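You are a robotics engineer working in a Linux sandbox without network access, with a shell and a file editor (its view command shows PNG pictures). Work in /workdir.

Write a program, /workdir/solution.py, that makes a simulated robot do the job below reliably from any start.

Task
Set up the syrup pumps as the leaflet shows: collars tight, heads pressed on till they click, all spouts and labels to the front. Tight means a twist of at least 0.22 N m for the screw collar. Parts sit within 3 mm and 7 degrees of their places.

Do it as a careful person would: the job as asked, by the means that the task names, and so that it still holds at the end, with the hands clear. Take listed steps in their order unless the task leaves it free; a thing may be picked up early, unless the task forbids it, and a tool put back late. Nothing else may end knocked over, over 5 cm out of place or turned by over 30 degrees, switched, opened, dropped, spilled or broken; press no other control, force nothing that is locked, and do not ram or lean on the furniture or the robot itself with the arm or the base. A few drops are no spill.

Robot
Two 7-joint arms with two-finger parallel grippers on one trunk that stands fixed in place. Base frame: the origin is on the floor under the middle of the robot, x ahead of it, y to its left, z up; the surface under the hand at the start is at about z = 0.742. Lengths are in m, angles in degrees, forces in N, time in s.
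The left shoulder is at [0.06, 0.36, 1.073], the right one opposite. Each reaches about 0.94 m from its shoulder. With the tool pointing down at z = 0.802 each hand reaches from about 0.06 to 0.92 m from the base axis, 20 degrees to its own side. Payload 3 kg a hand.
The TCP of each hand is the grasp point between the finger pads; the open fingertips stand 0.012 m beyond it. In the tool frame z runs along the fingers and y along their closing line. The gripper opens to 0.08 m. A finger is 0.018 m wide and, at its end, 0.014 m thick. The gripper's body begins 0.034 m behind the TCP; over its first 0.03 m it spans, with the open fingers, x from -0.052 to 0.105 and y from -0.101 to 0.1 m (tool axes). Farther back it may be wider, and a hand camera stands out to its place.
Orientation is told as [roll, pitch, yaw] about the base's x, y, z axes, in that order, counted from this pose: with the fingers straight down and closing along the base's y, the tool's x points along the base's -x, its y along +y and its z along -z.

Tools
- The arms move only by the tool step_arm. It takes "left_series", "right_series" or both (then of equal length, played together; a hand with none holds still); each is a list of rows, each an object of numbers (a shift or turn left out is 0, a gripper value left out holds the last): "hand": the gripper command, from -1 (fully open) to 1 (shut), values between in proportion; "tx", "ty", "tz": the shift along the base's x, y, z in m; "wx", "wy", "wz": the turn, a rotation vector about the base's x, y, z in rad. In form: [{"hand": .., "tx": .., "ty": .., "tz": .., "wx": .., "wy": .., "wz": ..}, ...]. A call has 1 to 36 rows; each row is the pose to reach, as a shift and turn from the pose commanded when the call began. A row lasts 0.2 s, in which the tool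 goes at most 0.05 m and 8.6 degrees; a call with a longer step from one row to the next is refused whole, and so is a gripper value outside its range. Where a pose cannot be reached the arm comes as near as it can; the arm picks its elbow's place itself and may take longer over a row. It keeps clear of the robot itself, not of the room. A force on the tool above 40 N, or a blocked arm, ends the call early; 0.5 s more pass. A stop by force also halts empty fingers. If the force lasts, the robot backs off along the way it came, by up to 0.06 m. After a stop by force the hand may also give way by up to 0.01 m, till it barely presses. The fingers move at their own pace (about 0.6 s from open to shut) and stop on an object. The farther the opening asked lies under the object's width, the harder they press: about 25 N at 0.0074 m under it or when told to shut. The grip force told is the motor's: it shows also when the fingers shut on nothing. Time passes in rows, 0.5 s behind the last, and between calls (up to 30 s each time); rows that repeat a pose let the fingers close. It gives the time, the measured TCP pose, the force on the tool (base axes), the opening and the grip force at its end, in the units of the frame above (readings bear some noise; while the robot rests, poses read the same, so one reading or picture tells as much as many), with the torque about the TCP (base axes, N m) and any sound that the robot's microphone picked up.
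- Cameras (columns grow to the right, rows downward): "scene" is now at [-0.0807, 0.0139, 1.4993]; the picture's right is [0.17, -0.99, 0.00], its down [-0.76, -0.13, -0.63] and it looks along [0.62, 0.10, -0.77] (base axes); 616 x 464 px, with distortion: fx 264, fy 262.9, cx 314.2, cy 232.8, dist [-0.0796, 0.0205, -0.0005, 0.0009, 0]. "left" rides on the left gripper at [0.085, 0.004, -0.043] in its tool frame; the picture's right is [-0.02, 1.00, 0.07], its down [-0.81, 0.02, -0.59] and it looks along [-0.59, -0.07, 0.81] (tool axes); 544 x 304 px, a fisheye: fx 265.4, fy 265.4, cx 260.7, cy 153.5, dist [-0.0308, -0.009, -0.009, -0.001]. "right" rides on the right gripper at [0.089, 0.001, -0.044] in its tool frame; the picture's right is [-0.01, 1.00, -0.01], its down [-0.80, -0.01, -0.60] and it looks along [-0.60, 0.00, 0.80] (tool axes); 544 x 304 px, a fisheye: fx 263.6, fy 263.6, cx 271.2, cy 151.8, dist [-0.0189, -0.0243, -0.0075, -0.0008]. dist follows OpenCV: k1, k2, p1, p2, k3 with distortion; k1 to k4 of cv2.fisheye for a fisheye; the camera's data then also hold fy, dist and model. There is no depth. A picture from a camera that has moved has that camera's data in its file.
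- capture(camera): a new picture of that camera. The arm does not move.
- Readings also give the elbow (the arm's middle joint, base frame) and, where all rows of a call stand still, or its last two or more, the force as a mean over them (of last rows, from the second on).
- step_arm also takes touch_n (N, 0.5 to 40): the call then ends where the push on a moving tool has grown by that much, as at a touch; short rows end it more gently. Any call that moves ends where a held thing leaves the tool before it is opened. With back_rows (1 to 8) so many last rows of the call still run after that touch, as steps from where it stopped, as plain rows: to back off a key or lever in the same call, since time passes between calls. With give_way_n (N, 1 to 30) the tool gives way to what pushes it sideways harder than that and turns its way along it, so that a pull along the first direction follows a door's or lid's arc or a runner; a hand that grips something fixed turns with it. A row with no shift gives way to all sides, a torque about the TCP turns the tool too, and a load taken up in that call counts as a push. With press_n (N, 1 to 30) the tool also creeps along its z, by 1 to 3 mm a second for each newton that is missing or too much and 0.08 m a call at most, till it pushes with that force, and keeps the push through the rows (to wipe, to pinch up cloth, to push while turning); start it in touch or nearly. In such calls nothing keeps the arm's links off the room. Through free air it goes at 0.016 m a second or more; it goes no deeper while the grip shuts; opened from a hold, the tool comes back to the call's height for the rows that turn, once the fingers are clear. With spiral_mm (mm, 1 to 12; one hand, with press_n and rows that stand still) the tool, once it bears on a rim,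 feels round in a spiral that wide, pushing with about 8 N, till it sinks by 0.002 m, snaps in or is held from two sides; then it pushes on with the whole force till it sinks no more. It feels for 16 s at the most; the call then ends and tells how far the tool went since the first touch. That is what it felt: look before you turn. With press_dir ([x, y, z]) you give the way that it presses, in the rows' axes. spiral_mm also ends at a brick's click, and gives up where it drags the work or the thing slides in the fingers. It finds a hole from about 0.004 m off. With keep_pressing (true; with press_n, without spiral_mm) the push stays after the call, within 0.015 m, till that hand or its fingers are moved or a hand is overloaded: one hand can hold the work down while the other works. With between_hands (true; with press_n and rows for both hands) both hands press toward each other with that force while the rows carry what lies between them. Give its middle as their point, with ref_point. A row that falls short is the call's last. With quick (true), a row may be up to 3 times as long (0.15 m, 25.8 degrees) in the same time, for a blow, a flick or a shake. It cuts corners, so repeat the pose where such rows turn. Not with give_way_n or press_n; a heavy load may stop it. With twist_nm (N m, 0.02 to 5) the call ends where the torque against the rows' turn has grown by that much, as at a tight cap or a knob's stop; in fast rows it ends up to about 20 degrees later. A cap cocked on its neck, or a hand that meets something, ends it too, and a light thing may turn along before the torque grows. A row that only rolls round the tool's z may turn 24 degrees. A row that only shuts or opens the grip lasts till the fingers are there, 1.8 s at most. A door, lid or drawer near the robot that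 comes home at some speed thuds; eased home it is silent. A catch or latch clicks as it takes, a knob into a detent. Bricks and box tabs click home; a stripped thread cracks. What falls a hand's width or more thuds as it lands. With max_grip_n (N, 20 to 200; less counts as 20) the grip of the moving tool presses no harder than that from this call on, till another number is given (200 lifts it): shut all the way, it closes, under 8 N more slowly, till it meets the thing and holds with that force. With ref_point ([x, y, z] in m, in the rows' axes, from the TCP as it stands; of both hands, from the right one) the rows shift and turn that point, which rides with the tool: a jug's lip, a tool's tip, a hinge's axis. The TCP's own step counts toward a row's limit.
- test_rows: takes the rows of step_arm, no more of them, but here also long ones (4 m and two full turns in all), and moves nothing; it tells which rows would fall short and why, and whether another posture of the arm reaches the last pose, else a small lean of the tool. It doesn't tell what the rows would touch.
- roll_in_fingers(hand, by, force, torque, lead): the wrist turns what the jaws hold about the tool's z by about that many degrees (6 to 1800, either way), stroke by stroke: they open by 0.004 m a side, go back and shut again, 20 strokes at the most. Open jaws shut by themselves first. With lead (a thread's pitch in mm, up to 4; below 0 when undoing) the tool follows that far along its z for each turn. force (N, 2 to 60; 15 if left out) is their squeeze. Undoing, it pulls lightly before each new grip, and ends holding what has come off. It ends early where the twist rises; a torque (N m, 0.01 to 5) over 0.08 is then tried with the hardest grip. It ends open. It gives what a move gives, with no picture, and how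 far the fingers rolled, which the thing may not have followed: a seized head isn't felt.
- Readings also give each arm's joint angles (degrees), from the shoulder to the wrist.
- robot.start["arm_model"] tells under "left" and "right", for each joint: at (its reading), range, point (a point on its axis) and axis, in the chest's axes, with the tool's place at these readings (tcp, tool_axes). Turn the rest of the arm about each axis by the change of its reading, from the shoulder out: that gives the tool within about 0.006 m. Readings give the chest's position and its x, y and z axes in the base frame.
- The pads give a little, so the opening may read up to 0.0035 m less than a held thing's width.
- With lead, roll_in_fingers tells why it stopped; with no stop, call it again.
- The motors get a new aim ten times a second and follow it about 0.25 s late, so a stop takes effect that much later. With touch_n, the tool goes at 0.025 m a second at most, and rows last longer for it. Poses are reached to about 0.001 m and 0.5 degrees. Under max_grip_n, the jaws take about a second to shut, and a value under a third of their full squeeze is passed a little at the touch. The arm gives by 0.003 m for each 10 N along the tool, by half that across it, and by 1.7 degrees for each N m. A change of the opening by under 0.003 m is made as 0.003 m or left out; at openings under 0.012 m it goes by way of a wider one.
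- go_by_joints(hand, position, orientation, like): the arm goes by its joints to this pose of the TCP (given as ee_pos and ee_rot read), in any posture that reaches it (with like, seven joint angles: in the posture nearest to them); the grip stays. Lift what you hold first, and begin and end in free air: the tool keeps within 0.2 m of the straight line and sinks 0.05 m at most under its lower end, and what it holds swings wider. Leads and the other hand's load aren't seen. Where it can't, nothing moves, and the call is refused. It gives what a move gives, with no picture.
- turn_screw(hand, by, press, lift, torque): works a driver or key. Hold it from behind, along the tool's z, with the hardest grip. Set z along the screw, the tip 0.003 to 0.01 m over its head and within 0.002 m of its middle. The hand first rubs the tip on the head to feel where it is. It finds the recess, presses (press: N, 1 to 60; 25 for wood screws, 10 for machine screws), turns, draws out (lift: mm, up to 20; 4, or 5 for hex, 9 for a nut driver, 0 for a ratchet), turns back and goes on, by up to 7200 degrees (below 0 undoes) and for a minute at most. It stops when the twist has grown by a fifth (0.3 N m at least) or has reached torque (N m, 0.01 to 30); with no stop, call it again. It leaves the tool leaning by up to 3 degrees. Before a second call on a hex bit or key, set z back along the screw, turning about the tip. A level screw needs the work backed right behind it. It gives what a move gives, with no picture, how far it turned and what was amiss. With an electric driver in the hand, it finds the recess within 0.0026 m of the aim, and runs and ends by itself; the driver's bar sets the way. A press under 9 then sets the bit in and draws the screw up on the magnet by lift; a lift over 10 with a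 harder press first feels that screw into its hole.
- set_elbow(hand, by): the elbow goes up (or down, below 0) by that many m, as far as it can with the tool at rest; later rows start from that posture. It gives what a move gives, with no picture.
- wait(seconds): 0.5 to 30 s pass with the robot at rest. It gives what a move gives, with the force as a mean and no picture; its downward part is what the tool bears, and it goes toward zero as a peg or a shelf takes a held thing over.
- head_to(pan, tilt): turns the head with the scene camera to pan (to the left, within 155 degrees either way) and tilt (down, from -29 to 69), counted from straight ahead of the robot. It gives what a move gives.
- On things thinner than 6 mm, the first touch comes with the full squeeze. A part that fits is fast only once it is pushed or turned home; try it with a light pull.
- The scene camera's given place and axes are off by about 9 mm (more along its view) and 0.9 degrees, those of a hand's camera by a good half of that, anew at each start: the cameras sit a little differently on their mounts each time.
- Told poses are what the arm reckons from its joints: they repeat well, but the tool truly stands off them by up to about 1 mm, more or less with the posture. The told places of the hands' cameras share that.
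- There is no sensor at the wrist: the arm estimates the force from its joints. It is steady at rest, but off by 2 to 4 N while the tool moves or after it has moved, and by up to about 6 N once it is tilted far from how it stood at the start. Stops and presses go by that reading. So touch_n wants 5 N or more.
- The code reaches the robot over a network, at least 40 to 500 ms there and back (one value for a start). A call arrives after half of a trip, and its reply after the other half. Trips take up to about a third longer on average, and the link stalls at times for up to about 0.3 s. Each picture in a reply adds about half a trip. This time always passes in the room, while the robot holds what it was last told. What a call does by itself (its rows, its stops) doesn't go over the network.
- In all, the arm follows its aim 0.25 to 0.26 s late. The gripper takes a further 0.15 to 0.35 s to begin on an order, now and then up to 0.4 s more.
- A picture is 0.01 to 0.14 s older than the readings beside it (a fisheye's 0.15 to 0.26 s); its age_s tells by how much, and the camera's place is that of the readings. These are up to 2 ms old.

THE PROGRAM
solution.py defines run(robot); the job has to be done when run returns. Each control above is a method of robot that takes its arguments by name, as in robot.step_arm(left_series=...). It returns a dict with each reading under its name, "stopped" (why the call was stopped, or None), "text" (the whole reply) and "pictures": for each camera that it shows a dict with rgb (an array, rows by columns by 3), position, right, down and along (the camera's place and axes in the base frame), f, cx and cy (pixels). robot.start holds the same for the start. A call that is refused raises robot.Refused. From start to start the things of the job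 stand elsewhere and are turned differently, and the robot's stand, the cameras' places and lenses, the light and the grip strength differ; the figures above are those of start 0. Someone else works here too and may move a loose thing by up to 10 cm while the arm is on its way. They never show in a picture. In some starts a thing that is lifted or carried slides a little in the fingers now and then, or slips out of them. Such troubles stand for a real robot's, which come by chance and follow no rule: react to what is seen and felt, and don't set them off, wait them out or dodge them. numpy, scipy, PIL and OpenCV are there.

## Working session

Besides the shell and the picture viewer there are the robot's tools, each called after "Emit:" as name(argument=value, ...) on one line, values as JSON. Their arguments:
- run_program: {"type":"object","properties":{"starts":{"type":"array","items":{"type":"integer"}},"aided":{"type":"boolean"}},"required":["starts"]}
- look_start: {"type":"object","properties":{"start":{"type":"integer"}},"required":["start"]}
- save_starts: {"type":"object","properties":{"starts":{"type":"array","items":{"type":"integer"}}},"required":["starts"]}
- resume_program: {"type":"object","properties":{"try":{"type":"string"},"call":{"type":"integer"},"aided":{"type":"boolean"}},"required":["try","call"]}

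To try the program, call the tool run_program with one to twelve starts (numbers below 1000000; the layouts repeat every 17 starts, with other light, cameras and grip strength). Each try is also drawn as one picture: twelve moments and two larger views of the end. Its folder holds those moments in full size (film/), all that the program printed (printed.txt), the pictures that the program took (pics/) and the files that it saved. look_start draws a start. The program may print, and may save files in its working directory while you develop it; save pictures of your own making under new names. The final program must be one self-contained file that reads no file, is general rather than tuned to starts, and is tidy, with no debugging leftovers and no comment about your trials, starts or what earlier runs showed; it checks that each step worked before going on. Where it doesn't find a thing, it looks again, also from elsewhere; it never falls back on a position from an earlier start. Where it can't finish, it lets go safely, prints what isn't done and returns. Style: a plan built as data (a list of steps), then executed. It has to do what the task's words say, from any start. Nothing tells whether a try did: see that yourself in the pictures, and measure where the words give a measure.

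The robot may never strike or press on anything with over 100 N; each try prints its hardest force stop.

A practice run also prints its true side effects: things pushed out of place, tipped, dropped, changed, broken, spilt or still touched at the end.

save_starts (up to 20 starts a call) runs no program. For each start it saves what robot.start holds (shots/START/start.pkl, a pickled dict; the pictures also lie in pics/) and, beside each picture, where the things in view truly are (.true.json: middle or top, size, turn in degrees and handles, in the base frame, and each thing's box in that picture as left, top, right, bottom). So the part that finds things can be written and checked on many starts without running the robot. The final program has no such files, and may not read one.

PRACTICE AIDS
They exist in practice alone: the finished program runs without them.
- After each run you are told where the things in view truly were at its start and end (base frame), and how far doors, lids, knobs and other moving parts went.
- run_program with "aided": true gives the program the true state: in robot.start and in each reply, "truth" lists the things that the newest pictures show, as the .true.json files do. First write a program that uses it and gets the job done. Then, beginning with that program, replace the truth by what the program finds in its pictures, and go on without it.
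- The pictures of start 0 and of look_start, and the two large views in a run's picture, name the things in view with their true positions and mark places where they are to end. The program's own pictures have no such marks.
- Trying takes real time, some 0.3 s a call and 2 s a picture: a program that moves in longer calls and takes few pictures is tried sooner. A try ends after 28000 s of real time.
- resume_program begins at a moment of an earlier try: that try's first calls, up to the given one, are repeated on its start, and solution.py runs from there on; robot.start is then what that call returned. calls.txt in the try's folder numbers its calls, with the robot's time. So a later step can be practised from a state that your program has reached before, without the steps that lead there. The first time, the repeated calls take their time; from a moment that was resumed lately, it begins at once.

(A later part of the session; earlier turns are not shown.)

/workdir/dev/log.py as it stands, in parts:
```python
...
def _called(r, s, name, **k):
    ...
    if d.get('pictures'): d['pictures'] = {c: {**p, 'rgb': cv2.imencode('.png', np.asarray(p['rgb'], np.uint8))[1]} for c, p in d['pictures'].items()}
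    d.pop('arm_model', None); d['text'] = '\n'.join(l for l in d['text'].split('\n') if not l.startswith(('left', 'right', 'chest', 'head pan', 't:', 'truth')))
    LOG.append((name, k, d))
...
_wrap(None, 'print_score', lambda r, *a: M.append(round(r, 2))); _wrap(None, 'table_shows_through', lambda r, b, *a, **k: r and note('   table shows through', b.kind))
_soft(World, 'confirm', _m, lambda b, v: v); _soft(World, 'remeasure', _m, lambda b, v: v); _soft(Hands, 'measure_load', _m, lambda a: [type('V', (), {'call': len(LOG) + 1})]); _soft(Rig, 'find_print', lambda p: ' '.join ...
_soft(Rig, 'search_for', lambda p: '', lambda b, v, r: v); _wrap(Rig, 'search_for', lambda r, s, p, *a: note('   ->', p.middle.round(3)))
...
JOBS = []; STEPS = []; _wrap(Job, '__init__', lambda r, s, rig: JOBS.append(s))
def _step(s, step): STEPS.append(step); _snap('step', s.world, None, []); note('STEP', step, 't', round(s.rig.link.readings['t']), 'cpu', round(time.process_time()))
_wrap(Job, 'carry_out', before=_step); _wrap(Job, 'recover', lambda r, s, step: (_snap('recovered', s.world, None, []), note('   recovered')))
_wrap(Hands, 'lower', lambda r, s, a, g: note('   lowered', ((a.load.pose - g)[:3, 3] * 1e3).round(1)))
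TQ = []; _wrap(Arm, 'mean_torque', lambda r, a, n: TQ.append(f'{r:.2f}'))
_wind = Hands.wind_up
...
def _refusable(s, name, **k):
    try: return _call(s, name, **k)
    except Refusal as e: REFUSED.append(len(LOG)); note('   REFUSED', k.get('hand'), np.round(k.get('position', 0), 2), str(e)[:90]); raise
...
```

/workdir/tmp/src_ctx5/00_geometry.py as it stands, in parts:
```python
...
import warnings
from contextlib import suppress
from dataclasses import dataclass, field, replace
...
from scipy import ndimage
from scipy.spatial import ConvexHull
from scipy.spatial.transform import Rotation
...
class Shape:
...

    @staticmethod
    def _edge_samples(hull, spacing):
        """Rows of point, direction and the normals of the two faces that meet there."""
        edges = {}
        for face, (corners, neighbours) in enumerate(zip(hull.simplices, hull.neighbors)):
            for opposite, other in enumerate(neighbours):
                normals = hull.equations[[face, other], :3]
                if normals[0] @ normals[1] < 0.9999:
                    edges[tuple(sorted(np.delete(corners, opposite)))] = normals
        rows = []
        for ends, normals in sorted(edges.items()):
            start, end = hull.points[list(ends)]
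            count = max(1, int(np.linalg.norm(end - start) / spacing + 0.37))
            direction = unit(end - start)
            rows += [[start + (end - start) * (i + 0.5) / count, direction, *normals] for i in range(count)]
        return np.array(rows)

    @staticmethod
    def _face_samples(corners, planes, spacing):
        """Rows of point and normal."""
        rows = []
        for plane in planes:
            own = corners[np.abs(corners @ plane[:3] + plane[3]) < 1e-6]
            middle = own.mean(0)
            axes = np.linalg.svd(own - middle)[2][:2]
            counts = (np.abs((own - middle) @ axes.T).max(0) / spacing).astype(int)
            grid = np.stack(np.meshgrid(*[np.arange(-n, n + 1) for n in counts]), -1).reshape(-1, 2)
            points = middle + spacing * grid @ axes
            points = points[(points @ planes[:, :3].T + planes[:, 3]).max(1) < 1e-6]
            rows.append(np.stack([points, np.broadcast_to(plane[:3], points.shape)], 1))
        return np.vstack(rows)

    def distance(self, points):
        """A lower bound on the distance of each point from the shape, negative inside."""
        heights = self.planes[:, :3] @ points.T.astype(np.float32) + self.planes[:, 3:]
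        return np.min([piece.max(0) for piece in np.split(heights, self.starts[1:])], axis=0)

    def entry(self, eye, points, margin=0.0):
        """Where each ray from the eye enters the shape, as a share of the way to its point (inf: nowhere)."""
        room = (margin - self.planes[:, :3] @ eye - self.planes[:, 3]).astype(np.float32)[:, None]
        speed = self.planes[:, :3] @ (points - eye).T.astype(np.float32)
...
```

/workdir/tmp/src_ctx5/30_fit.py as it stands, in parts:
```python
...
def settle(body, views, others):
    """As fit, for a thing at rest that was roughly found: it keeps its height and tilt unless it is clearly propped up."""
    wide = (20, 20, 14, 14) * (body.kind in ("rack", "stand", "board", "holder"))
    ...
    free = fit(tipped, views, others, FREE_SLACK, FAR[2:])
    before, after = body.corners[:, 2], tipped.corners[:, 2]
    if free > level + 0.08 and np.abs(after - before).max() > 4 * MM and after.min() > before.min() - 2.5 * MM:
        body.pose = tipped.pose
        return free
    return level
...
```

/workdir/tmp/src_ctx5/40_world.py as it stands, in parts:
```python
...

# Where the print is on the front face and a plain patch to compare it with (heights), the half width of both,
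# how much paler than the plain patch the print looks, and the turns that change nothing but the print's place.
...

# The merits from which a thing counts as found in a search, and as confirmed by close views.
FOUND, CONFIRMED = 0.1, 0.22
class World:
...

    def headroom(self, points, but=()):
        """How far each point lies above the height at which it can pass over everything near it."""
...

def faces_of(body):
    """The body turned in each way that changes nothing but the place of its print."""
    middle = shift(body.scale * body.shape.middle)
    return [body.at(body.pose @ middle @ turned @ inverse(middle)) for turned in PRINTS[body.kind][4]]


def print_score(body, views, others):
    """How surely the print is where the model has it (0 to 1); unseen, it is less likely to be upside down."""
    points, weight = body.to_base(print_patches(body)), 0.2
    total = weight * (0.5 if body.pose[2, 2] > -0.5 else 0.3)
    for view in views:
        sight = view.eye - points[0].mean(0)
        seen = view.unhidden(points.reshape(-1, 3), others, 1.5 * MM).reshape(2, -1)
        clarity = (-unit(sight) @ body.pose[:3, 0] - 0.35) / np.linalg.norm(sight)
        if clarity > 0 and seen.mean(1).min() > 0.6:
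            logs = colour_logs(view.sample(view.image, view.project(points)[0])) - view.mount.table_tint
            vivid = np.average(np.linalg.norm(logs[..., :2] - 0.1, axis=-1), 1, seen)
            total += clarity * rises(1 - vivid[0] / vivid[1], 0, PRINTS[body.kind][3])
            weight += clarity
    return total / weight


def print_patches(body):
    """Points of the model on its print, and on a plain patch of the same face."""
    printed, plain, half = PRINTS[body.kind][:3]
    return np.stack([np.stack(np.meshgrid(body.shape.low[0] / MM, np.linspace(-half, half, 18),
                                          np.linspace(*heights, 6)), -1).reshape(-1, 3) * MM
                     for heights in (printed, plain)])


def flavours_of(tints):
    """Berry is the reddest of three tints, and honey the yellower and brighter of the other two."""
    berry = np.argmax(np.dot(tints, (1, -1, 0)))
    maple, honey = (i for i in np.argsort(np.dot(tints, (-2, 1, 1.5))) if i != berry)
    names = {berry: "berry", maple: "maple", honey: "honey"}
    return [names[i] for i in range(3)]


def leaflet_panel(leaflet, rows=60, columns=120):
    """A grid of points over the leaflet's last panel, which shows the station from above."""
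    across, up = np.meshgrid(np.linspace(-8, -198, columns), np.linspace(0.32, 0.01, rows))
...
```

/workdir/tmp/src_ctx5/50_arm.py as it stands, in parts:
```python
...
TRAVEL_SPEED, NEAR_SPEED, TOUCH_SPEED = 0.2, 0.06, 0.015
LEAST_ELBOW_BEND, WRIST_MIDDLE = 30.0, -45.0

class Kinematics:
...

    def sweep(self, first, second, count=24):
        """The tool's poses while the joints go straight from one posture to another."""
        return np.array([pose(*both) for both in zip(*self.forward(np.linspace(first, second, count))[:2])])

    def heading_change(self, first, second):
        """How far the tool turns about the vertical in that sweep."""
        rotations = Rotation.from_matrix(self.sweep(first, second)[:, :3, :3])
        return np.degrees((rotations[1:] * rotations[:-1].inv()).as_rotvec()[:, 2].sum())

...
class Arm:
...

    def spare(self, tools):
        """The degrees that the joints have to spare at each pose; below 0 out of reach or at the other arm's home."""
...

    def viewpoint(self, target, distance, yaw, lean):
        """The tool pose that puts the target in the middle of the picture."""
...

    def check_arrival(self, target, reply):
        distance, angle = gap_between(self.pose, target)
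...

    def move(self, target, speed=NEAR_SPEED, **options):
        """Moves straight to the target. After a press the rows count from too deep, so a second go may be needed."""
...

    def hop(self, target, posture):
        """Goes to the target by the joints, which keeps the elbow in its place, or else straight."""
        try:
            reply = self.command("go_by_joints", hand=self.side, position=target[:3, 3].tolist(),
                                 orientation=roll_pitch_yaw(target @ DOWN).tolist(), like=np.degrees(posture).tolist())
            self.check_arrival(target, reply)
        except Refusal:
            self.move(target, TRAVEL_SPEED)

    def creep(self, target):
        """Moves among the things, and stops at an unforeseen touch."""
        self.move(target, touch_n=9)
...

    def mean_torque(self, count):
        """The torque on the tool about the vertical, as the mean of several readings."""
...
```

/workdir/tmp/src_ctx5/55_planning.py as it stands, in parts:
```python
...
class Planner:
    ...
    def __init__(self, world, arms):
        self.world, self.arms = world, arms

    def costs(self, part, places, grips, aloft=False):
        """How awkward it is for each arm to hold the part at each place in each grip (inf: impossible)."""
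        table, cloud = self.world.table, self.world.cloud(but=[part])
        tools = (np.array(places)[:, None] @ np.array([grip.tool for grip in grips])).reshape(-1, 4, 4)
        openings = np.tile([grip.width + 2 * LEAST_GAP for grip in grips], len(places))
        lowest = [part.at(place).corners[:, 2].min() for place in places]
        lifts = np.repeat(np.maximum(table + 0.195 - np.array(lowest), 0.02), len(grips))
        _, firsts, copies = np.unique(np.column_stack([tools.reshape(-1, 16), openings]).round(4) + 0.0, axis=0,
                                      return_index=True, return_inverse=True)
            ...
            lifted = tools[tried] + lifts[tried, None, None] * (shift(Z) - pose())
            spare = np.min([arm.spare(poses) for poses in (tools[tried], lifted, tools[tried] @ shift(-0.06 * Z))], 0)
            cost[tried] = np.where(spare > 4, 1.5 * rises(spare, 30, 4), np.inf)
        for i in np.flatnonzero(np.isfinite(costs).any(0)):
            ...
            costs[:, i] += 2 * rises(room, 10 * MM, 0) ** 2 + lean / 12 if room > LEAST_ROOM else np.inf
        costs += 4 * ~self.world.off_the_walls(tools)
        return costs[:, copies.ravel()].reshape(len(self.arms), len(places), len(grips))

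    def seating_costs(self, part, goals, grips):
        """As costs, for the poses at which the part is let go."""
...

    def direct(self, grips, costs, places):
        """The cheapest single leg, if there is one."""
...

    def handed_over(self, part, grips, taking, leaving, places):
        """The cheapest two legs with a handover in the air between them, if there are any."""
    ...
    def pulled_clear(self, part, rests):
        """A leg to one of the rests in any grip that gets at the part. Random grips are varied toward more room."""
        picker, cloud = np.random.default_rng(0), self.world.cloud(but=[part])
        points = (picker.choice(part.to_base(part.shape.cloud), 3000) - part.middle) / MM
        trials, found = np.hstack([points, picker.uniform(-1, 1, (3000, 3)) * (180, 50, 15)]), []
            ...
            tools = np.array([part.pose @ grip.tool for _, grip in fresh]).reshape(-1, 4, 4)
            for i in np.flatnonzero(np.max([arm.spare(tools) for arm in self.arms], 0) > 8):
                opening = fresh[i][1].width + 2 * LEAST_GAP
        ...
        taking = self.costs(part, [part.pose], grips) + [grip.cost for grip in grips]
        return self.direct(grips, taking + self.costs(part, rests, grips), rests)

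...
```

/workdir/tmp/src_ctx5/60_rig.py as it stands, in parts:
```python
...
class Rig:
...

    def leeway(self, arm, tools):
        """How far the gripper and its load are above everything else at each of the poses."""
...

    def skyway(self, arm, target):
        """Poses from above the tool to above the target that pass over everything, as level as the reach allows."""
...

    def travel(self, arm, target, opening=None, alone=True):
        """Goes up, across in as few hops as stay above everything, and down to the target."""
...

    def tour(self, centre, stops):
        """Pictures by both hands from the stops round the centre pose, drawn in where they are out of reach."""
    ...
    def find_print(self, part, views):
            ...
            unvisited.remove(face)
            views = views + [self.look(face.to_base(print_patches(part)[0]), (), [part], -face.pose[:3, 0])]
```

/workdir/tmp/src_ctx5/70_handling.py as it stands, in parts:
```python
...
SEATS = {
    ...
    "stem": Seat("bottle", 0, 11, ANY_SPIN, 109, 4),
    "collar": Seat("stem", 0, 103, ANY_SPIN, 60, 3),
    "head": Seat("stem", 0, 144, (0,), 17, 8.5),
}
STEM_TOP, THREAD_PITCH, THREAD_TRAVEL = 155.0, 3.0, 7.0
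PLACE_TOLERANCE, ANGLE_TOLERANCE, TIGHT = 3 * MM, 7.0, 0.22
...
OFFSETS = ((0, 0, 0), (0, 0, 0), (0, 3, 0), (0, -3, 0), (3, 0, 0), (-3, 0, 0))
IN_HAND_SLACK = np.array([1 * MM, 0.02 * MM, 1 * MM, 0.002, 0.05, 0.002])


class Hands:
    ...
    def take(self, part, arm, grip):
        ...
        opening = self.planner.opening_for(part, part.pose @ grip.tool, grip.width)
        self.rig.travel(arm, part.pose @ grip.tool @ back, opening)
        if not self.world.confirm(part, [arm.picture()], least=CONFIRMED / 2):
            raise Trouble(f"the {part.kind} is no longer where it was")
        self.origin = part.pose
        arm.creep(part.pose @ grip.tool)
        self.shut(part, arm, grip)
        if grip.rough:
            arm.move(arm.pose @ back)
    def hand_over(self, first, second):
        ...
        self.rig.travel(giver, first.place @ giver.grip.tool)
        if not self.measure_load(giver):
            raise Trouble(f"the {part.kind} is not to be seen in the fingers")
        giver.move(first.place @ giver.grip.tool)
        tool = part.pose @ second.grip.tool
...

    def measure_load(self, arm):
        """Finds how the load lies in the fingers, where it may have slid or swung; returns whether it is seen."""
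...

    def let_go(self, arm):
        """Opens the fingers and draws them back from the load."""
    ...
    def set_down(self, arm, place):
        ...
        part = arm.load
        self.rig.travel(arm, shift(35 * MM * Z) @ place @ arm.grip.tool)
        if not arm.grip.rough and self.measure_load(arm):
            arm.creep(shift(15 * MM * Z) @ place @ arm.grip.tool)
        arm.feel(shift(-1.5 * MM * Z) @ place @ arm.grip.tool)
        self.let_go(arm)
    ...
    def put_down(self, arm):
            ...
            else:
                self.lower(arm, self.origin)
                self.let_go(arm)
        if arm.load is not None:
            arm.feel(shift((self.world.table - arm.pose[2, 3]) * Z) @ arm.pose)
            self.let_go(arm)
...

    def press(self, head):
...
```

View /workdir/runs/020_start8/film/05_1056s.png

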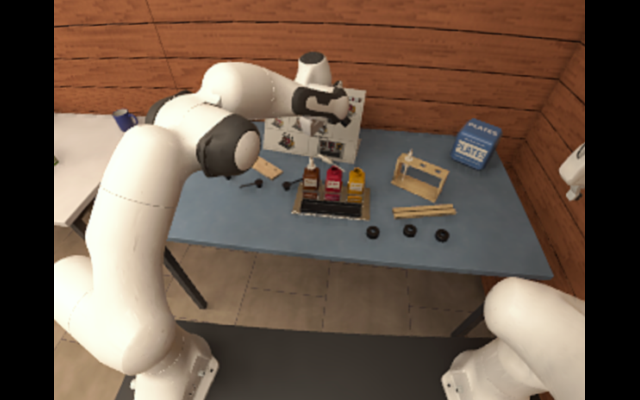

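```bash
cd /workdir && dev/e <<'E'
# settle
sub('30','''    before, after = body.corners[:, 2], tipped.corners[:, 2]
    if free > level + 0.08 and np.abs(after - before).max() > 4 * MM and after.min() > before.min() - 2.5 * MM:
''','''    before, after = body.corners[:, 2], tipped.corners[:, 2]
    clear_change = 6 * MM if after.min() < before.min() - 2.5 * MM else 4 * MM
    if free > level + 0.08 and (np.abs(after - before).max() > clear_change or level < 0.25):
''')
sub('30','''"""As fit, for a thing at rest that was roughly found: it keeps its height and tilt unless it is clearly propped up."""''','''"""As fit, for a roughly found thing at rest: it keeps its height and tilt unless they are clearly wrong."""''')
# print
between('40','# Where the print is on the front face','# The merits from which','''# The heights of the print on the front face and of a plain patch beside it (mm), and the turns that change nothing
# but the print's place.
PRINTS = {"bottle": ((52, 80), (36, 44), [turn(Z, angle) for angle in (0, 90, 180, 270)]),
          "plate": ((21.5, 27.5), (31.5, 34.5), [pose(), turn(Z, 180), turn(X, 180), turn(Y, 180)])}

''')
between('40','def faces_of','def flavours_of','''def faces_of(body):
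    """The body turned in each way that changes nothing but the place of its print."""
    middle = shift(body.scale * body.shape.middle)
    return [body.at(body.pose @ middle @ turned @ inverse(middle)) for turned in PRINTS[body.kind][2]]


def print_patches(body):
    """Grids of points on the body's print, and on a plain patch of the same face."""
    grids = [np.meshgrid(body.shape.low[0] / MM, np.linspace(-17, 17, 68), np.linspace(*heights, 6))
             for heights in PRINTS[body.kind][:2]]
    return body.to_base(np.moveaxis(grids, 1, -1)[:, :, 0] * MM)


def label_score(view, colours, seen):
    """A label is paler than the bottle beside it."""
    vivid = np.linalg.norm((colour_logs(colours) - view.mount.table_tint)[..., :2] - 0.1, axis=-1)
    printed, plain = np.average(vivid, (1, 2), seen)
    return rises(printed / plain, 1, 0.5)


def lettering_score(colours):
    """Letters show as stripes along their line."""
    line = np.log(colours[0, ..., 2] + 20).mean(1)
    fine, coarse = (ndimage.gaussian_filter1d(line, blur, mode="nearest") for blur in (1.5, 6))
    return rises(np.std(fine - coarse), 0.015, 0.042)


def print_score(body, views, others):
    """How surely the print is where the model has it (0 to 1); unseen, it is less likely to be upside down."""
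    points, weight = print_patches(body), 0.2
    total = weight * (0.5 if body.pose[2, 2] > -0.5 else 0.3)
    for view in views:
        sight = view.eye - points[0].mean((0, 1))
        clarity = (-unit(sight) @ body.pose[:3, 0] - 0.38) / np.linalg.norm(sight)
        if clarity > 0:
            seen = view.unhidden(points.reshape(-1, 3), others, 1.5 * MM).reshape(points.shape[:-1])
            if seen.mean((1, 2)).min() > (0.9 if body.kind == "plate" else 0.6):
                colours = view.sample(view.image, view.project(points)[0])
                score = lettering_score(colours) if body.kind == "plate" else label_score(view, colours, seen)
                total, weight = total + clarity * score, weight + clarity
    return total / weight


''')
sub('60','face.to_base(print_patches(part)[0])','print_patches(face)[0].reshape(-1, 3)')
# links
sub('50','''    def sweep(self, first, second, count=24):
        """The tool's poses while the joints go straight from one posture to another."""
        return np.array([pose(*both) for both in zip(*self.forward(np.linspace(first, second, count))[:2])])

    def heading_change(self, first, second):
        """How far the tool turns about the vertical in that sweep."""
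        rotations = Rotation.from_matrix(self.sweep(first, second)[:, :3, :3])
''','''    def tools(self, joints):
        return np.array([pose(*both) for both in zip(*self.forward(joints)[:2])])

    def links(self, joints):
        """The middles of balls that cover the wrist and the forearm in each posture."""
        _, _, points, axes = self.forward(joints)
        return np.stack([points[:, 5] + share * (points[:, 3] - points[:, 5]) + aside * axes[:, 5]
                         for share in (0, 0.15, 0.3, 0.5) for aside in (-0.05, 0, 0.05)], 1)

    def heading_change(self, first, second):
        """How far the tool turns about the vertical while the joints go straight from one posture to another."""
        rotations = Rotation.from_matrix(self.forward(np.linspace(first, second, 24))[0])
''')
sub('50','LEAST_ELBOW_BEND, WRIST_MIDDLE = 30.0, -45.0','LEAST_ELBOW_BEND, WRIST_MIDDLE, LINK_RADIUS = 30.0, -45.0, 0.06')
between('50','    def hop(self','    def creep','''    def hop(self, target, posture):
        """Goes to the target by the joints, which keeps the elbow in its place; returns whether there was a way."""
        try:
            reply = self.command("go_by_joints", hand=self.side, position=target[:3, 3].tolist(),
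                                 orientation=roll_pitch_yaw(target @ DOWN).tolist(), like=np.degrees(posture).tolist())
        except Refusal:
            return False
        self.check_arrival(target, reply)
        return True

''')
between('50','    def mean_torque','XXXX','''    def roll(self, steps, angle):
        """Rolls the tool on in small steps; returns the torque about the vertical at rest after each."""
        start, torques = self.aim, []
        for step in range(steps):
            replies = [self.follow([start @ turn(Z, angle * (step + third / 3)) for third in (1, 2, 3)])]
            replies += [self.link.call("wait", seconds=0.5) for _ in range(2)]
            torques.append(np.mean([reply[f"{self.side}_ft_torque"][2] for reply in replies]))
        return torques
''') if False else None
s=open('/workdir/src/50_arm.py').read(); i=s.index('    def mean_torque')
open('/workdir/src/50_arm.py','w').write(s[:i]+'''    def roll(self, steps, angle):
        """Rolls the tool on in small steps; returns the torque about the vertical at rest after each."""
        start, torques = self.aim, []
        for step in range(steps):
            replies = [self.follow([start @ turn(Z, angle * (step + third / 3)) for third in (1, 2, 3)])]
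            replies += [self.link.call("wait", seconds=0.5) for _ in range(2)]
            torques.append(np.mean([reply[f"{self.side}_ft_torque"][2] for reply in replies]))
        return torques
''')
E
cat dev/ed.py; dev/L 020_start2 440 560 170 | grep -v -E 'confirm True' | head -40
```

```text
import glob
def sub(prefix,old,new,count=1):
    p=glob.glob(f'/workdir/src/{prefix}*')[0] if prefix[0].isdigit() else '/workdir/'+prefix; s=open(p).read()
    assert old in s,(p,old[:60]); open(p,'w').write(s.replace(old,new,count))
def between(prefix,start,end,new):
    """replace from start (included) up to end (excluded; None = end of file)"""
    p=glob.glob(f'/workdir/src/{prefix}*')[0] if prefix[0].isdigit() else '/workdir/'+prefix; s=open(p).read()
    a=s.index(start); b=len(s) if end is None else s.index(end,a+1); open(p,'w').write(s[:a]+new+s[b:])
[443] measure_load True 0.4 0.41 0.11 max 0.41 moved 1.2 0.4 err 0.5 -0.4 -0.3 yaw -0 tilt 0/0
[446] step_arm right [ 0.6006 -0.0178 0.9018] F [1.9, -0.1, -0.1] stopped in row 7 touch
[446] lowered [0.2 0.7 0.7]
[454] STEP seat collar (bay 1) t 1066 cpu 118
[459] legs [('right', 45, 0, 'lean', 0, [0.579, 0.153, 0.87])] True from [ 0.408 -0.2 0.757]
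[468] measure_load True 0.66 0.66 0.32 max 0.66 moved 0.7 2.3 err -0.1 0.4 0.7 yaw 0 tilt 2/0
[470] step_arm right [0.581 0.1531 0.8983] F [1.4, -1.4, 0.5] stopped in row 26 touch
[471] step_arm right [0.5772 0.1563 0.896 ] F [3.5, -11.4, 8.3] right tool went since first touch: [-0.0038, 0.0029, -0.0009]
[474] measure_load False 0.14 0.13 0.11 max 0.14 moved 0.0 0.0 err -0.2 0.6 0.3 yaw -0 tilt 1/2
[474] ## seat collar (bay 1): collar is not to be seen in fingers
[477] go_by_joints right [0.5661 0.0617 0.9942] F [1.0, -2.2, 2.7] stopped (right hand): held thing left tool; commanded pose is now measured one
[477] recovered
[495] remeasure False 0.04 0.05 moved 0.0 0.0 err -10.8 86.1 -0.6 yaw -0 tilt 0/0
[517] table shows through collar
[517] search_for moved 0.0 0.0 err -10.8 86.1 -0.6 yaw -0 tilt 0/0
[517] -> [0.579 0.153 0.843]
[525] remeasure False 0.03 0.03 moved 0.0 0.0 err -10.8 86.1 -0.6 yaw -0 tilt 0/0
```

```bash
cd /workdir && dev/e <<'E'
sub('00','from contextlib import suppress','from contextlib import contextmanager, suppress')
sub('00','import ConvexHull','import ConvexHull, KDTree')
sub('40','''    def headroom(self''','''    def distance_field(self, but=()):
        """A function that tells how far points are from the table and from the things near them."""
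        tree = KDTree(self.cloud(but)[::3])
        return lambda points: np.minimum(tree.query(points, distance_upper_bound=0.08)[0], points[..., 2] - self.table)

    def headroom(self''')
between('50','    def spare(self, tools)','    def viewpoint','''    def spare(self, tools, distance_field=None):
        """The degrees that the joints have to spare at each pose.

        It is below 0 out of reach, at the other arm's home, and where the wrist or the forearm would meet something."""
        postures, spare = self.kinematics.solve(tools)
        free = np.linalg.norm(np.asarray(tools)[:, :2, 3] - self.partner.home[:2, 3], axis=1) > 0.28
        if distance_field:
            free &= distance_field(self.kinematics.links(postures)).min(1) > LINK_RADIUS
        return np.where(free, spare, -99.0)

''')
sub('55','''        self.world, self.arms = world, arms
''','''        self.world, self.arms = world, arms
        self.troubled = []

    @contextmanager
    def trying(self, tool):
        """Notes the tool's pose as one to avoid if the work there runs into trouble."""
        self.troubled.append(tool)
        yield
        self.troubled.pop()
''')
sub('55','''        table, cloud = self.world.table, self.world.cloud(but=[part])
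''','''        table, cloud, distances = self.world.table, self.world.cloud([part]), self.world.distance_field([part])
''')
sub('55','''            spare = np.min([arm.spare(poses) for poses in (tools[tried], lifted, tools[tried] @ shift(-0.06 * Z))], 0)
''','''            spare = np.min([arm.spare(tools[tried], distances), arm.spare(tools[tried] @ shift(-0.06 * Z)),
                            arm.spare(lifted)], axis=0)
''')
sub('55','''        costs += 4 * ~self.world.off_the_walls(tools)
''','''        costs += 4 * ~self.world.off_the_walls(tools)
        for offsets in (inverse(tool) @ tools for tool in self.troubled):
            costs += 2 * ((np.linalg.norm(offsets[:, :3, 3], axis=1) < 0.015) & (offsets.trace(0, 1, 2) > 3.85))
''')
between('55','    def direct(self','    def handed_over','''    def direct(self, part, grips, costs, places):
        """The cheapest single leg, if there is one; a long way for the joints adds to the cost."""
        legs = []
        for index in np.argsort(costs, axis=None)[:min(60, np.isfinite(costs).sum())]:
            arm, place, grip = np.unravel_index(index, costs.shape)
            leg = Leg(self.arms[arm], grips[grip], places[place])
            first, last = leg.arm.kinematics.solve([part.pose @ leg.grip.tool, leg.place @ leg.grip.tool])[0]
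            legs.append((costs.flat[index] + np.abs(last - first).max() / 8, leg))
        return [min(legs, key=lambda entry: entry[0])[1]] if legs else []

''')
sub('55','self.direct(grips,','self.direct(part, grips,',9)
sub('55','''        picker, cloud = np.random.default_rng(0), self.world.cloud(but=[part])
''','''        cloud, distances = self.world.cloud([part]), self.world.distance_field([part])
        picker = np.random.default_rng(len(self.troubled))
''')
sub('55','[arm.spare(tools) for arm in self.arms]','[arm.spare(tools, distances) for arm in self.arms]')
sub('55','''        return self.direct(part, grips, taking + self.costs(part, rests, grips), rests)
''','''        return self.direct(part, grips, taking + self.costs(part, shift(15 * MM * Z) @ rests, grips), rests)
''')
between('60','    def leeway(self','    def skyway','''    def leeway(self, arm, tools, postures=None):
        """How far the arm and its load are above everything else at each of the poses."""
        balls = arm.kinematics.links(arm.kinematics.solve(tools)[0] if postures is None else postures)
        points = [gripper_cloud(tools), *(balls + corner for corner in lathe((0.03, -LINK_RADIUS), sides=4))]
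        if arm.load is not None:
            points.append([arm.load.at(tool @ inverse(arm.grip.tool)).to_base(arm.load.shape.cloud[::5])
                           for tool in tools])
        return self.world.headroom(np.concatenate(points, axis=1), but=[arm.load]).min(1)

''')
between('60','    def travel(self','    def tour','''    def cross(self, arm, target, alone=True):
        """Goes up, and across to above the target in as few hops as stay above everything."""
        if alone:
            self.park(but=arm)
        way, here = self.skyway(arm, target), 0
        postures, spare = arm.kinematics.solve(way)

        def hop_to(i):
            sweep = np.linspace(arm.joints, postures[i], 24)
            return (spare[i] > 0 and gap_between(arm.pose, way[i])[0] < LONGEST_HOP
                    and self.leeway(arm, arm.kinematics.tools(sweep), sweep).min() > -0.01
                    and arm.hop(way[i], postures[i]))

        arm.move(way[0])
        while here < len(way) - 1:
            here = next(filter(hop_to, range(len(way) - 1, here, -1)), here + 1)
            if not arm.is_at(way[here]):
                arm.move(way[here], TRAVEL_SPEED)

    def descend(self, arm, target):
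        """Goes down to the target, slowly once it is among the things."""
        among_things = max(-self.leeway(arm, [target])[0], 0)
        if arm.pose[2, 3] > target[2, 3] + among_things + 0.02:
            arm.move(shift(among_things * Z) @ target, TRAVEL_SPEED / 2)
        if arm.pose[2, 3] > target[2, 3] + 2 * MM:
            arm.creep(target)

    def travel(self, arm, target, opening=None, alone=True):
        self.cross(arm, target, alone)
        if opening is not None and abs(opening - arm.opening) > 2 * MM:
            arm.set_opening(opening)
        self.descend(arm, target)

''')
between('50','    def check_arrival','    def move(','''    def is_at(self, target):
        distance, angle = gap_between(self.pose, target)
        return distance < 6 * MM and angle < 4

    def check_arrival(self, target, reply):
        if not self.is_at(target):
            raise Trouble(f"the {self.side} arm did not arrive: {reply['stopped'] or 'it fell short'}")

''')
# handling
sub('70','"collar": Seat("stem", 0, 103, ANY_SPIN, 60, 3)','"collar": Seat("stem", 0, 103, ANY_SPIN, 60, 12)')
sub('70','''IN_HAND_SLACK = np.array([1 * MM, 0.02 * MM, 1 * MM, 0.002, 0.05, 0.002])
''','''
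# How far a load may be expected to lie off in the fingers, and how it may have slid (mm) and swung in them.
IN_HAND_SLACK = np.array([1 * MM, 0.1 * MM, 1 * MM, 0.003, 0.01, 0.003])
SLIDES = [(0, angle) for angle in (0, -8, 8, -17, 17, -30, 30)] + [(slide, 0) for slide in (7, 14, 21, 28)]
''')
sub('70','''        arm.creep(part.pose @ grip.tool)
        self.shut(part, arm, grip)
''','''        with self.planner.trying(part.pose @ grip.tool):
            arm.creep(part.pose @ grip.tool)
            self.shut(part, arm, grip)
''')
sub('70','''        self.rig.travel(arm, part.pose @ grip.tool @ back, opening)
''','''        with self.planner.trying(part.pose @ grip.tool):
            self.rig.travel(arm, part.pose @ grip.tool @ back, opening)
''')
sub('70','''        if not self.measure_load(giver):
            raise Trouble(f"the {part.kind} is not to be seen in the fingers")
''','''        self.measure_load(giver)
''')
between('70','    def measure_load','    def let_go','''    def measure_load(self, arm, doubt=0.17):
        """Finds how the load lies in the fingers. It counts as slid or swung if that fits better by the doubt."""
        part, view, tool, others = arm.load, arm.picture(), arm.pose, self.world.bodies(but=[arm.load])
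        lever = np.eye(6)
        lever[:3, 3:] = np.cross(part.pose[:3, 3] - tool[:3, 3], np.eye(3))
        spread = lever @ np.kron(np.eye(2), tool[:3, :3]) * IN_HAND_SLACK
        if part.kind == "head" or arm.grip.rough:
            spread[:, [3, 5]] *= 10
        slack, held = spread @ spread.T, part.at(part.pose)
        merits = {held: fit(held, [view], others, slack, (5, 4, 4, 3, 3), stray=0.4 * MM) + doubt}
        downward = tool[2, 1] * tool[:3, 1] - Z
        for slide, angle in SLIDES:
            slid = part.at(shift(slide * MM * downward) @ tool @ turn(Y, angle) @ inverse(tool) @ part.pose)
            merit = fit(slid, [view], others, 9 * slack, (15, 11, 8, 6, 4, 3, 3), stray=0.4 * MM)
            merits[slid] = merit - gap_between(slid.pose, part.pose)[1] / 300
        part.pose = max(merits, key=merits.get).pose
        arm.grip = replace(arm.grip, tool=inverse(part.pose) @ tool)

    def lower(self, arm, goal):
        """Lowers the load till it sits at the goal, feeling round in a spiral where it bears on a rim."""
        part, seat = arm.load, SEATS[arm.load.kind]
        deep_enough = goal[2, 3] + seat.leeway * MM * part.scale + arm.grip.drop / 1.5
        height = seat.rim * MM * part.scale + 12 * MM
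        self.rig.cross(arm, shift(height * Z) @ goal @ arm.grip.tool)
        self.measure_load(arm)
        with self.planner.trying(goal @ arm.grip.tool):
            for offset in OFFSETS:
                seated = shift(np.multiply(offset, MM)) @ goal @ arm.grip.tool
                if clearance(shift(arm.grip.drop * Z) @ seated, arm.grip.width, self.world.cloud([part])) < -2 * MM:
                    raise Trouble(f"the {part.kind} has slid too far in the fingers")
                self.rig.descend(arm, shift(height * Z) @ seated)
                arm.creep(shift(height * Z) @ seated)
                if arm.feel(shift((arm.grip.drop or -2 * MM) * Z) @ seated) and part.pose[2, 3] > deep_enough:
                    arm.press_down(SPIRAL_FORCE, rows=3, spiral_mm=4)
                if part.pose[2, 3] < deep_enough:
                    return
                arm.move(shift(6 * MM * Z) @ arm.pose)
                self.measure_load(arm, doubt=0.04)
                height = part.pose[2, 3] - goal[2, 3]
            raise Trouble(f"the {part.kind} does not go into its seat")

''')
between('70','''        self.rig.travel(arm, shift(35 * MM * Z) @ place @ arm.grip.tool)''','        arm.feel(shift(-1.5','''        self.rig.cross(arm, place @ arm.grip.tool)
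        self.measure_load(arm)
        self.rig.descend(arm, shift(25 * MM * Z) @ place @ arm.grip.tool)
''')
sub('70','''                self.lower(arm, self.origin)
                self.let_go(arm)
''','''                self.lower(arm, self.origin)
                self.let_go(arm)
                part.pose = self.origin
''')
between('70','''    @staticmethod
    def run_down''','    def press(self','''    @staticmethod
    def run_down(arm, point):
        """Rolls the collar between the fingers till the twist rises, for five turns at most."""
        for _ in range(10):
            arm.move(pose(arm.pose[:3, :3], point + THREAD_PITCH * MM / 2 * Z))
            reply = arm.command("roll_in_fingers", hand=arm.side, by=180, force=15, torque=0.4, lead=THREAD_PITCH)
            if reply["stopped"]:
                return

    @staticmethod
    def sound(arm, depth):
        """The height of what the fingertips meet within this depth under them."""
        tool = arm.aim
        touched, height = arm.feel(shift(-depth * Z) @ tool), arm.pose[2, 3] - FINGERTIP * MM - REBOUND
        arm.move(tool)
        if not touched:
            raise Trouble("the fingertips met nothing")
        return height

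    @staticmethod
    def wind_up(arm):
        """Grips the collar and turns on till it is well tight or the fingers slip; returns the twist that it bore.

        The torque reading has an offset, which is taken in the same turn with the fingers open."""
        opening, idle, gripped = arm.opening, arm.roll(4, 1.5), []
        arm.set_opening(0)
        while len(gripped) < 6 or (len(gripped) < 16 and np.mean(gripped[-6:]) - np.mean(idle) < 2 * TIGHT):
            gripped += arm.roll(2, 3.5)
        arm.set_opening(opening)
        return np.convolve(gripped, np.ones(6) / 6, "valid").max() - np.mean(idle + arm.roll(4, 1.5))

    def tighten(self, collar, stem):
        """Runs the collar down its thread, feels that it is down, and winds it tight, with the palm over the stem."""
        point = stem.to_base(STEM_TOP * MM * Z) - (PALM - 2) * MM * Z
        point[:2] = (point + collar.middle)[:2] / 2
        down = shift((*point[:2], self.seat_pose("collar", stem, 0)[2, 3] - THREAD_TRAVEL * MM * collar.scale))
        opening = 2 * collar.shape.high[0] * collar.scale + 12 * MM
        arm = self.stand_over(point + THREAD_PITCH * MM / 2 * Z, opening)
        self.run_down(arm, point)
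        arm.move(self.upright_tool(arm, point + 28 * MM * Z))
        arm.set_opening(24 * MM)
        proud = self.sound(arm, 28 * MM) - collar.at(down).corners[:, 2].max()
        if proud > UPSIDE_DOWN_PROUD * MM * collar.scale:
            collar.pose = shift((proud + collar.shape.high[2] * collar.scale) * Z) @ down @ turn(X, 180)
        if proud > THREAD_PITCH * MM:
            raise Trouble("the collar's thread does not take")
        collar.pose, collar.fast, stem.fast = down, True, True
        arm.set_opening(opening)
        for margin in (0.05, 0.03, 0.01):
            arm.move(self.upright_tool(arm, point))
            if self.wind_up(arm) > TIGHT + margin:
                return
        raise Trouble("the collar does not come tight")

''')
sub('70','STEM_TOP, THREAD_PITCH, THREAD_TRAVEL = 155.0, 3.0, 7.0','STEM_TOP, THREAD_PITCH, THREAD_TRAVEL, UPSIDE_DOWN_PROUD = 155.0, 3.0, 7.5, 14.5')
between('70','''        tool = arm.aim
        if not arm.feel(shift(-22''',None,'''        tool = arm.aim
        if not arm.feel(shift(-22 * MM * Z) @ tool):
            raise Trouble("the head was not felt")
        arm.press_down(CLICK_FORCE)
        head.fast = self.rig.link.clicks > clicks
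        arm.move(tool)
        return self.sound(arm, 25 * MM)
''')
sub('80','''        bottle.fast = True
''','''        if not collar.steady and not self.seat(step):
            return False
        bottle.fast = True
''')
sub('dev/log.py','''TQ = []; _wrap(Arm, 'mean_torque', lambda r, a, n: TQ.append(f'{r:.2f}'))''','''TQ = []; _wrap(Arm, 'roll', lambda r, a, *n: TQ.append(f'{np.mean(r):.2f}'))
_sound = Hands.sound
def _sounded(a, d):
    r = _sound(a, d); c = min(RIGS[0].world.bodies('stem'), key=lambda b: np.linalg.norm(b.middle - a.pose[:3, 3])); note('   sounded %.1f over the stem foot' % ((r - c.pose[2, 3]) * 1e3 / c.scale)); return r
Hands.sound = staticmethod(_sounded)''')
sub('dev/log.py',"'head pan', 't:', 'truth')","'head pan', 't:', 'truth', 'stops so far', 'the hardest', 'hardest')")
sub('dev/log.py',"lambda a: [type(","lambda a, *d: [type(")
sub('dev/log.py',"def _step(s, step): STEPS.append(step);","class Budget(BaseException): pass\nLIMIT = [450, 2400]; BEGAN = [0]\ndef _step(s, step): STEPS.append(step); BEGAN[0] = len(LOG);")
sub('dev/log.py',"""    try: return _call(s, name, **k)""","""    if LIMIT and (len(LOG) - BEGAN[0] > LIMIT[0] or len(LOG) > LIMIT[1]): LIMIT.clear(); raise RuntimeError('dev budget')
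    try: return _call(s, name, **k)""")
E
grep -h -o -E '\| [a-z ,]*hardest[a-z ,]*' runs/020_start8/log.txt | sort | uniq -c; cat tmp/tp.py; cat dev/par.sh
```

```text
      1 | hardest press of base, trunk or arm so 
     14 | hardest press of base, trunk or arm so far
import sys; sys.path.insert(0,'dev')
from tools import *
class Fake:
    Refused=KeyError
    def __init__(s): s.start=pickle.load(open('shots/0/start.pkl','rb'))
for n in map(int,sys.argv[1:]):
    W,V,T=load_cal(n); W.known=load_found(n); W.find_table(V); rig=Rig(Fake()); rig.world=W; rig.planner.world=W; job=Job(rig); o=[]; t0=time.time()
    for b in W.bodies('plate','bottle'):
        t=[t for t in truth_bodies(T) if t.kind==b.kind and t.flavour==b.flavour]
        if t: b.pose=t[0].pose
    for st in make_plan(FLAVOURS):
        if st.action!='seat': continue
        p=job.part(st.kind,st.bay,st.flavour); g=job.hands.seat_pose(p.kind,job.part(SEATS[p.kind].base,st.bay),st.bay)
        try:
            L,ok=rig.planner.legs(p,[g@turn(Z,s) for s in SEATS[p.kind].spins]); o.append(p.kind[:2]+(':' if ok else f'~{L[-1].place[:2,3].round(2)}')+'>'.join(f'{l.arm.side[0].upper()}{l.grip.width*1e3:.0f}'+(f'/{angle_between((l.place@l.grip.tool)[:3,2],-Z):.0f}').replace('/0','') for l in L))
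        except Trouble: o.append(p.kind[:2]+':XXX'+str(np.isfinite(rig.planner.costs(p,[p.pose],grips_of(p.kind,p.scale))).sum((1,2))))
        p.pose=g@shift(-7*MM*Z*(p.kind=='collar'))
    print(n%17,*o,round(time.time()-t0),flush=True)
#!/bin/bash
# par.sh script args... : splits args over two processes
export OMP_NUM_THREADS=1 OPENBLAS_NUM_THREADS=1; s=$1; shift; a=("$@"); h=$(( (${#a[@]}+1)/2 ))
python3 $s ${a[@]:0:$h} > tmp/o1 2>&1 & python3 $s ${a[@]:$h} > tmp/o2 2>&1; wait; cat tmp/o1; grep -q Traceback tmp/o1 || cat tmp/o2
```

```bash
cd /workdir && dev/e <<'E'
sub('70','self.sound(arm, 28 * MM)','self.sound(arm, 31 * MM)')
sub('dev/log.py',"""if not l.startswith((""","""if 'hardest press' not in l and not l.startswith((""")
E
dev/par.sh tmp/tp.py 34 35 36 20 21 22 23 24 25 26 27 28 29 30 31 | cut -c1-220
```

```text
0 tr:R52 pl:R51 pl:R51/15 pl:R51/15 bo:L56 bo:L56 bo:L56 st:R15 st:R15 st:R15 co:R43 co:R43 co:L43 he:L33 he:L33 he:L33/15 17
1 tr:L50 pl:L5 pl:L50 pl:R50 bo:L54 bo:L54 bo:L54 st:R14/45 st:R14/30 st:R14/30 co:L42 co:L42 co:L42 he:L32 he:L32 he~[ 0.7  -0.05]L32/15 35
2 tr:L3 pl:R5 pl:R53 pl:R53 bo:L33/15 bo:L58 bo:L58 st:R15 st:R15 st:R15/15 co:R45 co:R45 co:R45 he:L34 he:L34 he:L34 16
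3 tr:R51 pl:R51 pl:R51 pl:R51 bo:L55 bo:L55 bo:L55 st:R14 st:R14 st:R14 co:R43 co:R43 co:L43 he:L32 he:L32 he:L32 17
4 tr:R52 pl:R52 pl:R52 pl:R52 bo:L57 bo:L57 bo:R57 st:R15 st:R15 st:R15 co:R44/30 co:R44/15 co:R44 he:L33 he:L33 he~[ 0.36 -0.01]L33 27
5 tr:L48 pl:R48 pl:R48 pl:R48 bo:L52 bo:L52 bo:L52 st:R13 st:R13 st:R13 co:R40/15 co:R40 co:L40 he:L30 he:L30 he:L30/15 17
6 tr:R47 pl:R5 pl:R47 pl:R47 bo:L51 bo:L51 bo:L51 st:R13 st:R13 st:R13 co:R40/15 co:R40 co:R40 he:L30/15 he:L30 he:L30 17
7 tr:R47 pl:R47 pl:R47 pl:R47 bo:L51 bo:R51 bo:R51 st:R13 st:R13 st:R13 co:R40 co:R40 co:R40 he:L30 he:L30 he~[0.56 0.15]L30 27
8 tr:R49 pl:R48 pl:R48 pl:R48/15 bo:L53 bo:L53 bo:L53 st:R14 st:R14 st:R14 co:R41 co:R41 co:R41 he:L31 he:L31/15 he:L31 18
9 tr:L50 pl:L50 pl:L50 pl:R50 bo:L54/15 bo:L54 bo:L54 st:R14 st:R14 st:R14 co:R42 co:R42 co:R42 he:L32 he:L32 he:L32 18
10 tr:L3 pl:L48 pl:L48 pl~[ 0.64 -0.13]R48/15 bo:L52 bo:L52 bo:L52/15 st:L14 st:L14 st:L14 co:L40 co:L40 co:R40 he:L31 he:L31 he:L31 25
11 tr:L50 pl:R5 pl:L50 pl:R50 bo:L54 bo:L54 bo:L54 st:R14/15 st:R14 st:R14 co:R42/15 co:R42 co:R42 he:L32 he:L32 he:L32 17
12 tr:R53 pl:L53 pl:R53 pl:R53 bo:L57/30 bo:L57/60>R57/30 bo:L57 st:L15 st:R15 st:R15 co:L44 co:R44 co:R44 he:L34 he:L34 he:L34/15 22
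13 tr:L47 pl:L46 pl~[ 0.53 -0.32]R46 pl:R46 bo:L50/15 bo:L50 bo:L50 st:R13 st:R13 st:R13 co:L39 co:R39 co:R39 he:L30 he:L30/15 he:L30 24
14 tr:L49 pl:L49/15 pl:R49 pl:L49 bo:L53 bo:L53 bo:L53 st:R14/30 st:R14/15 st:R14/15 co:L41 co:L41 co:R41 he:L31 he:L31 he~[ 0.62 -0.  ]L22/6 48
```

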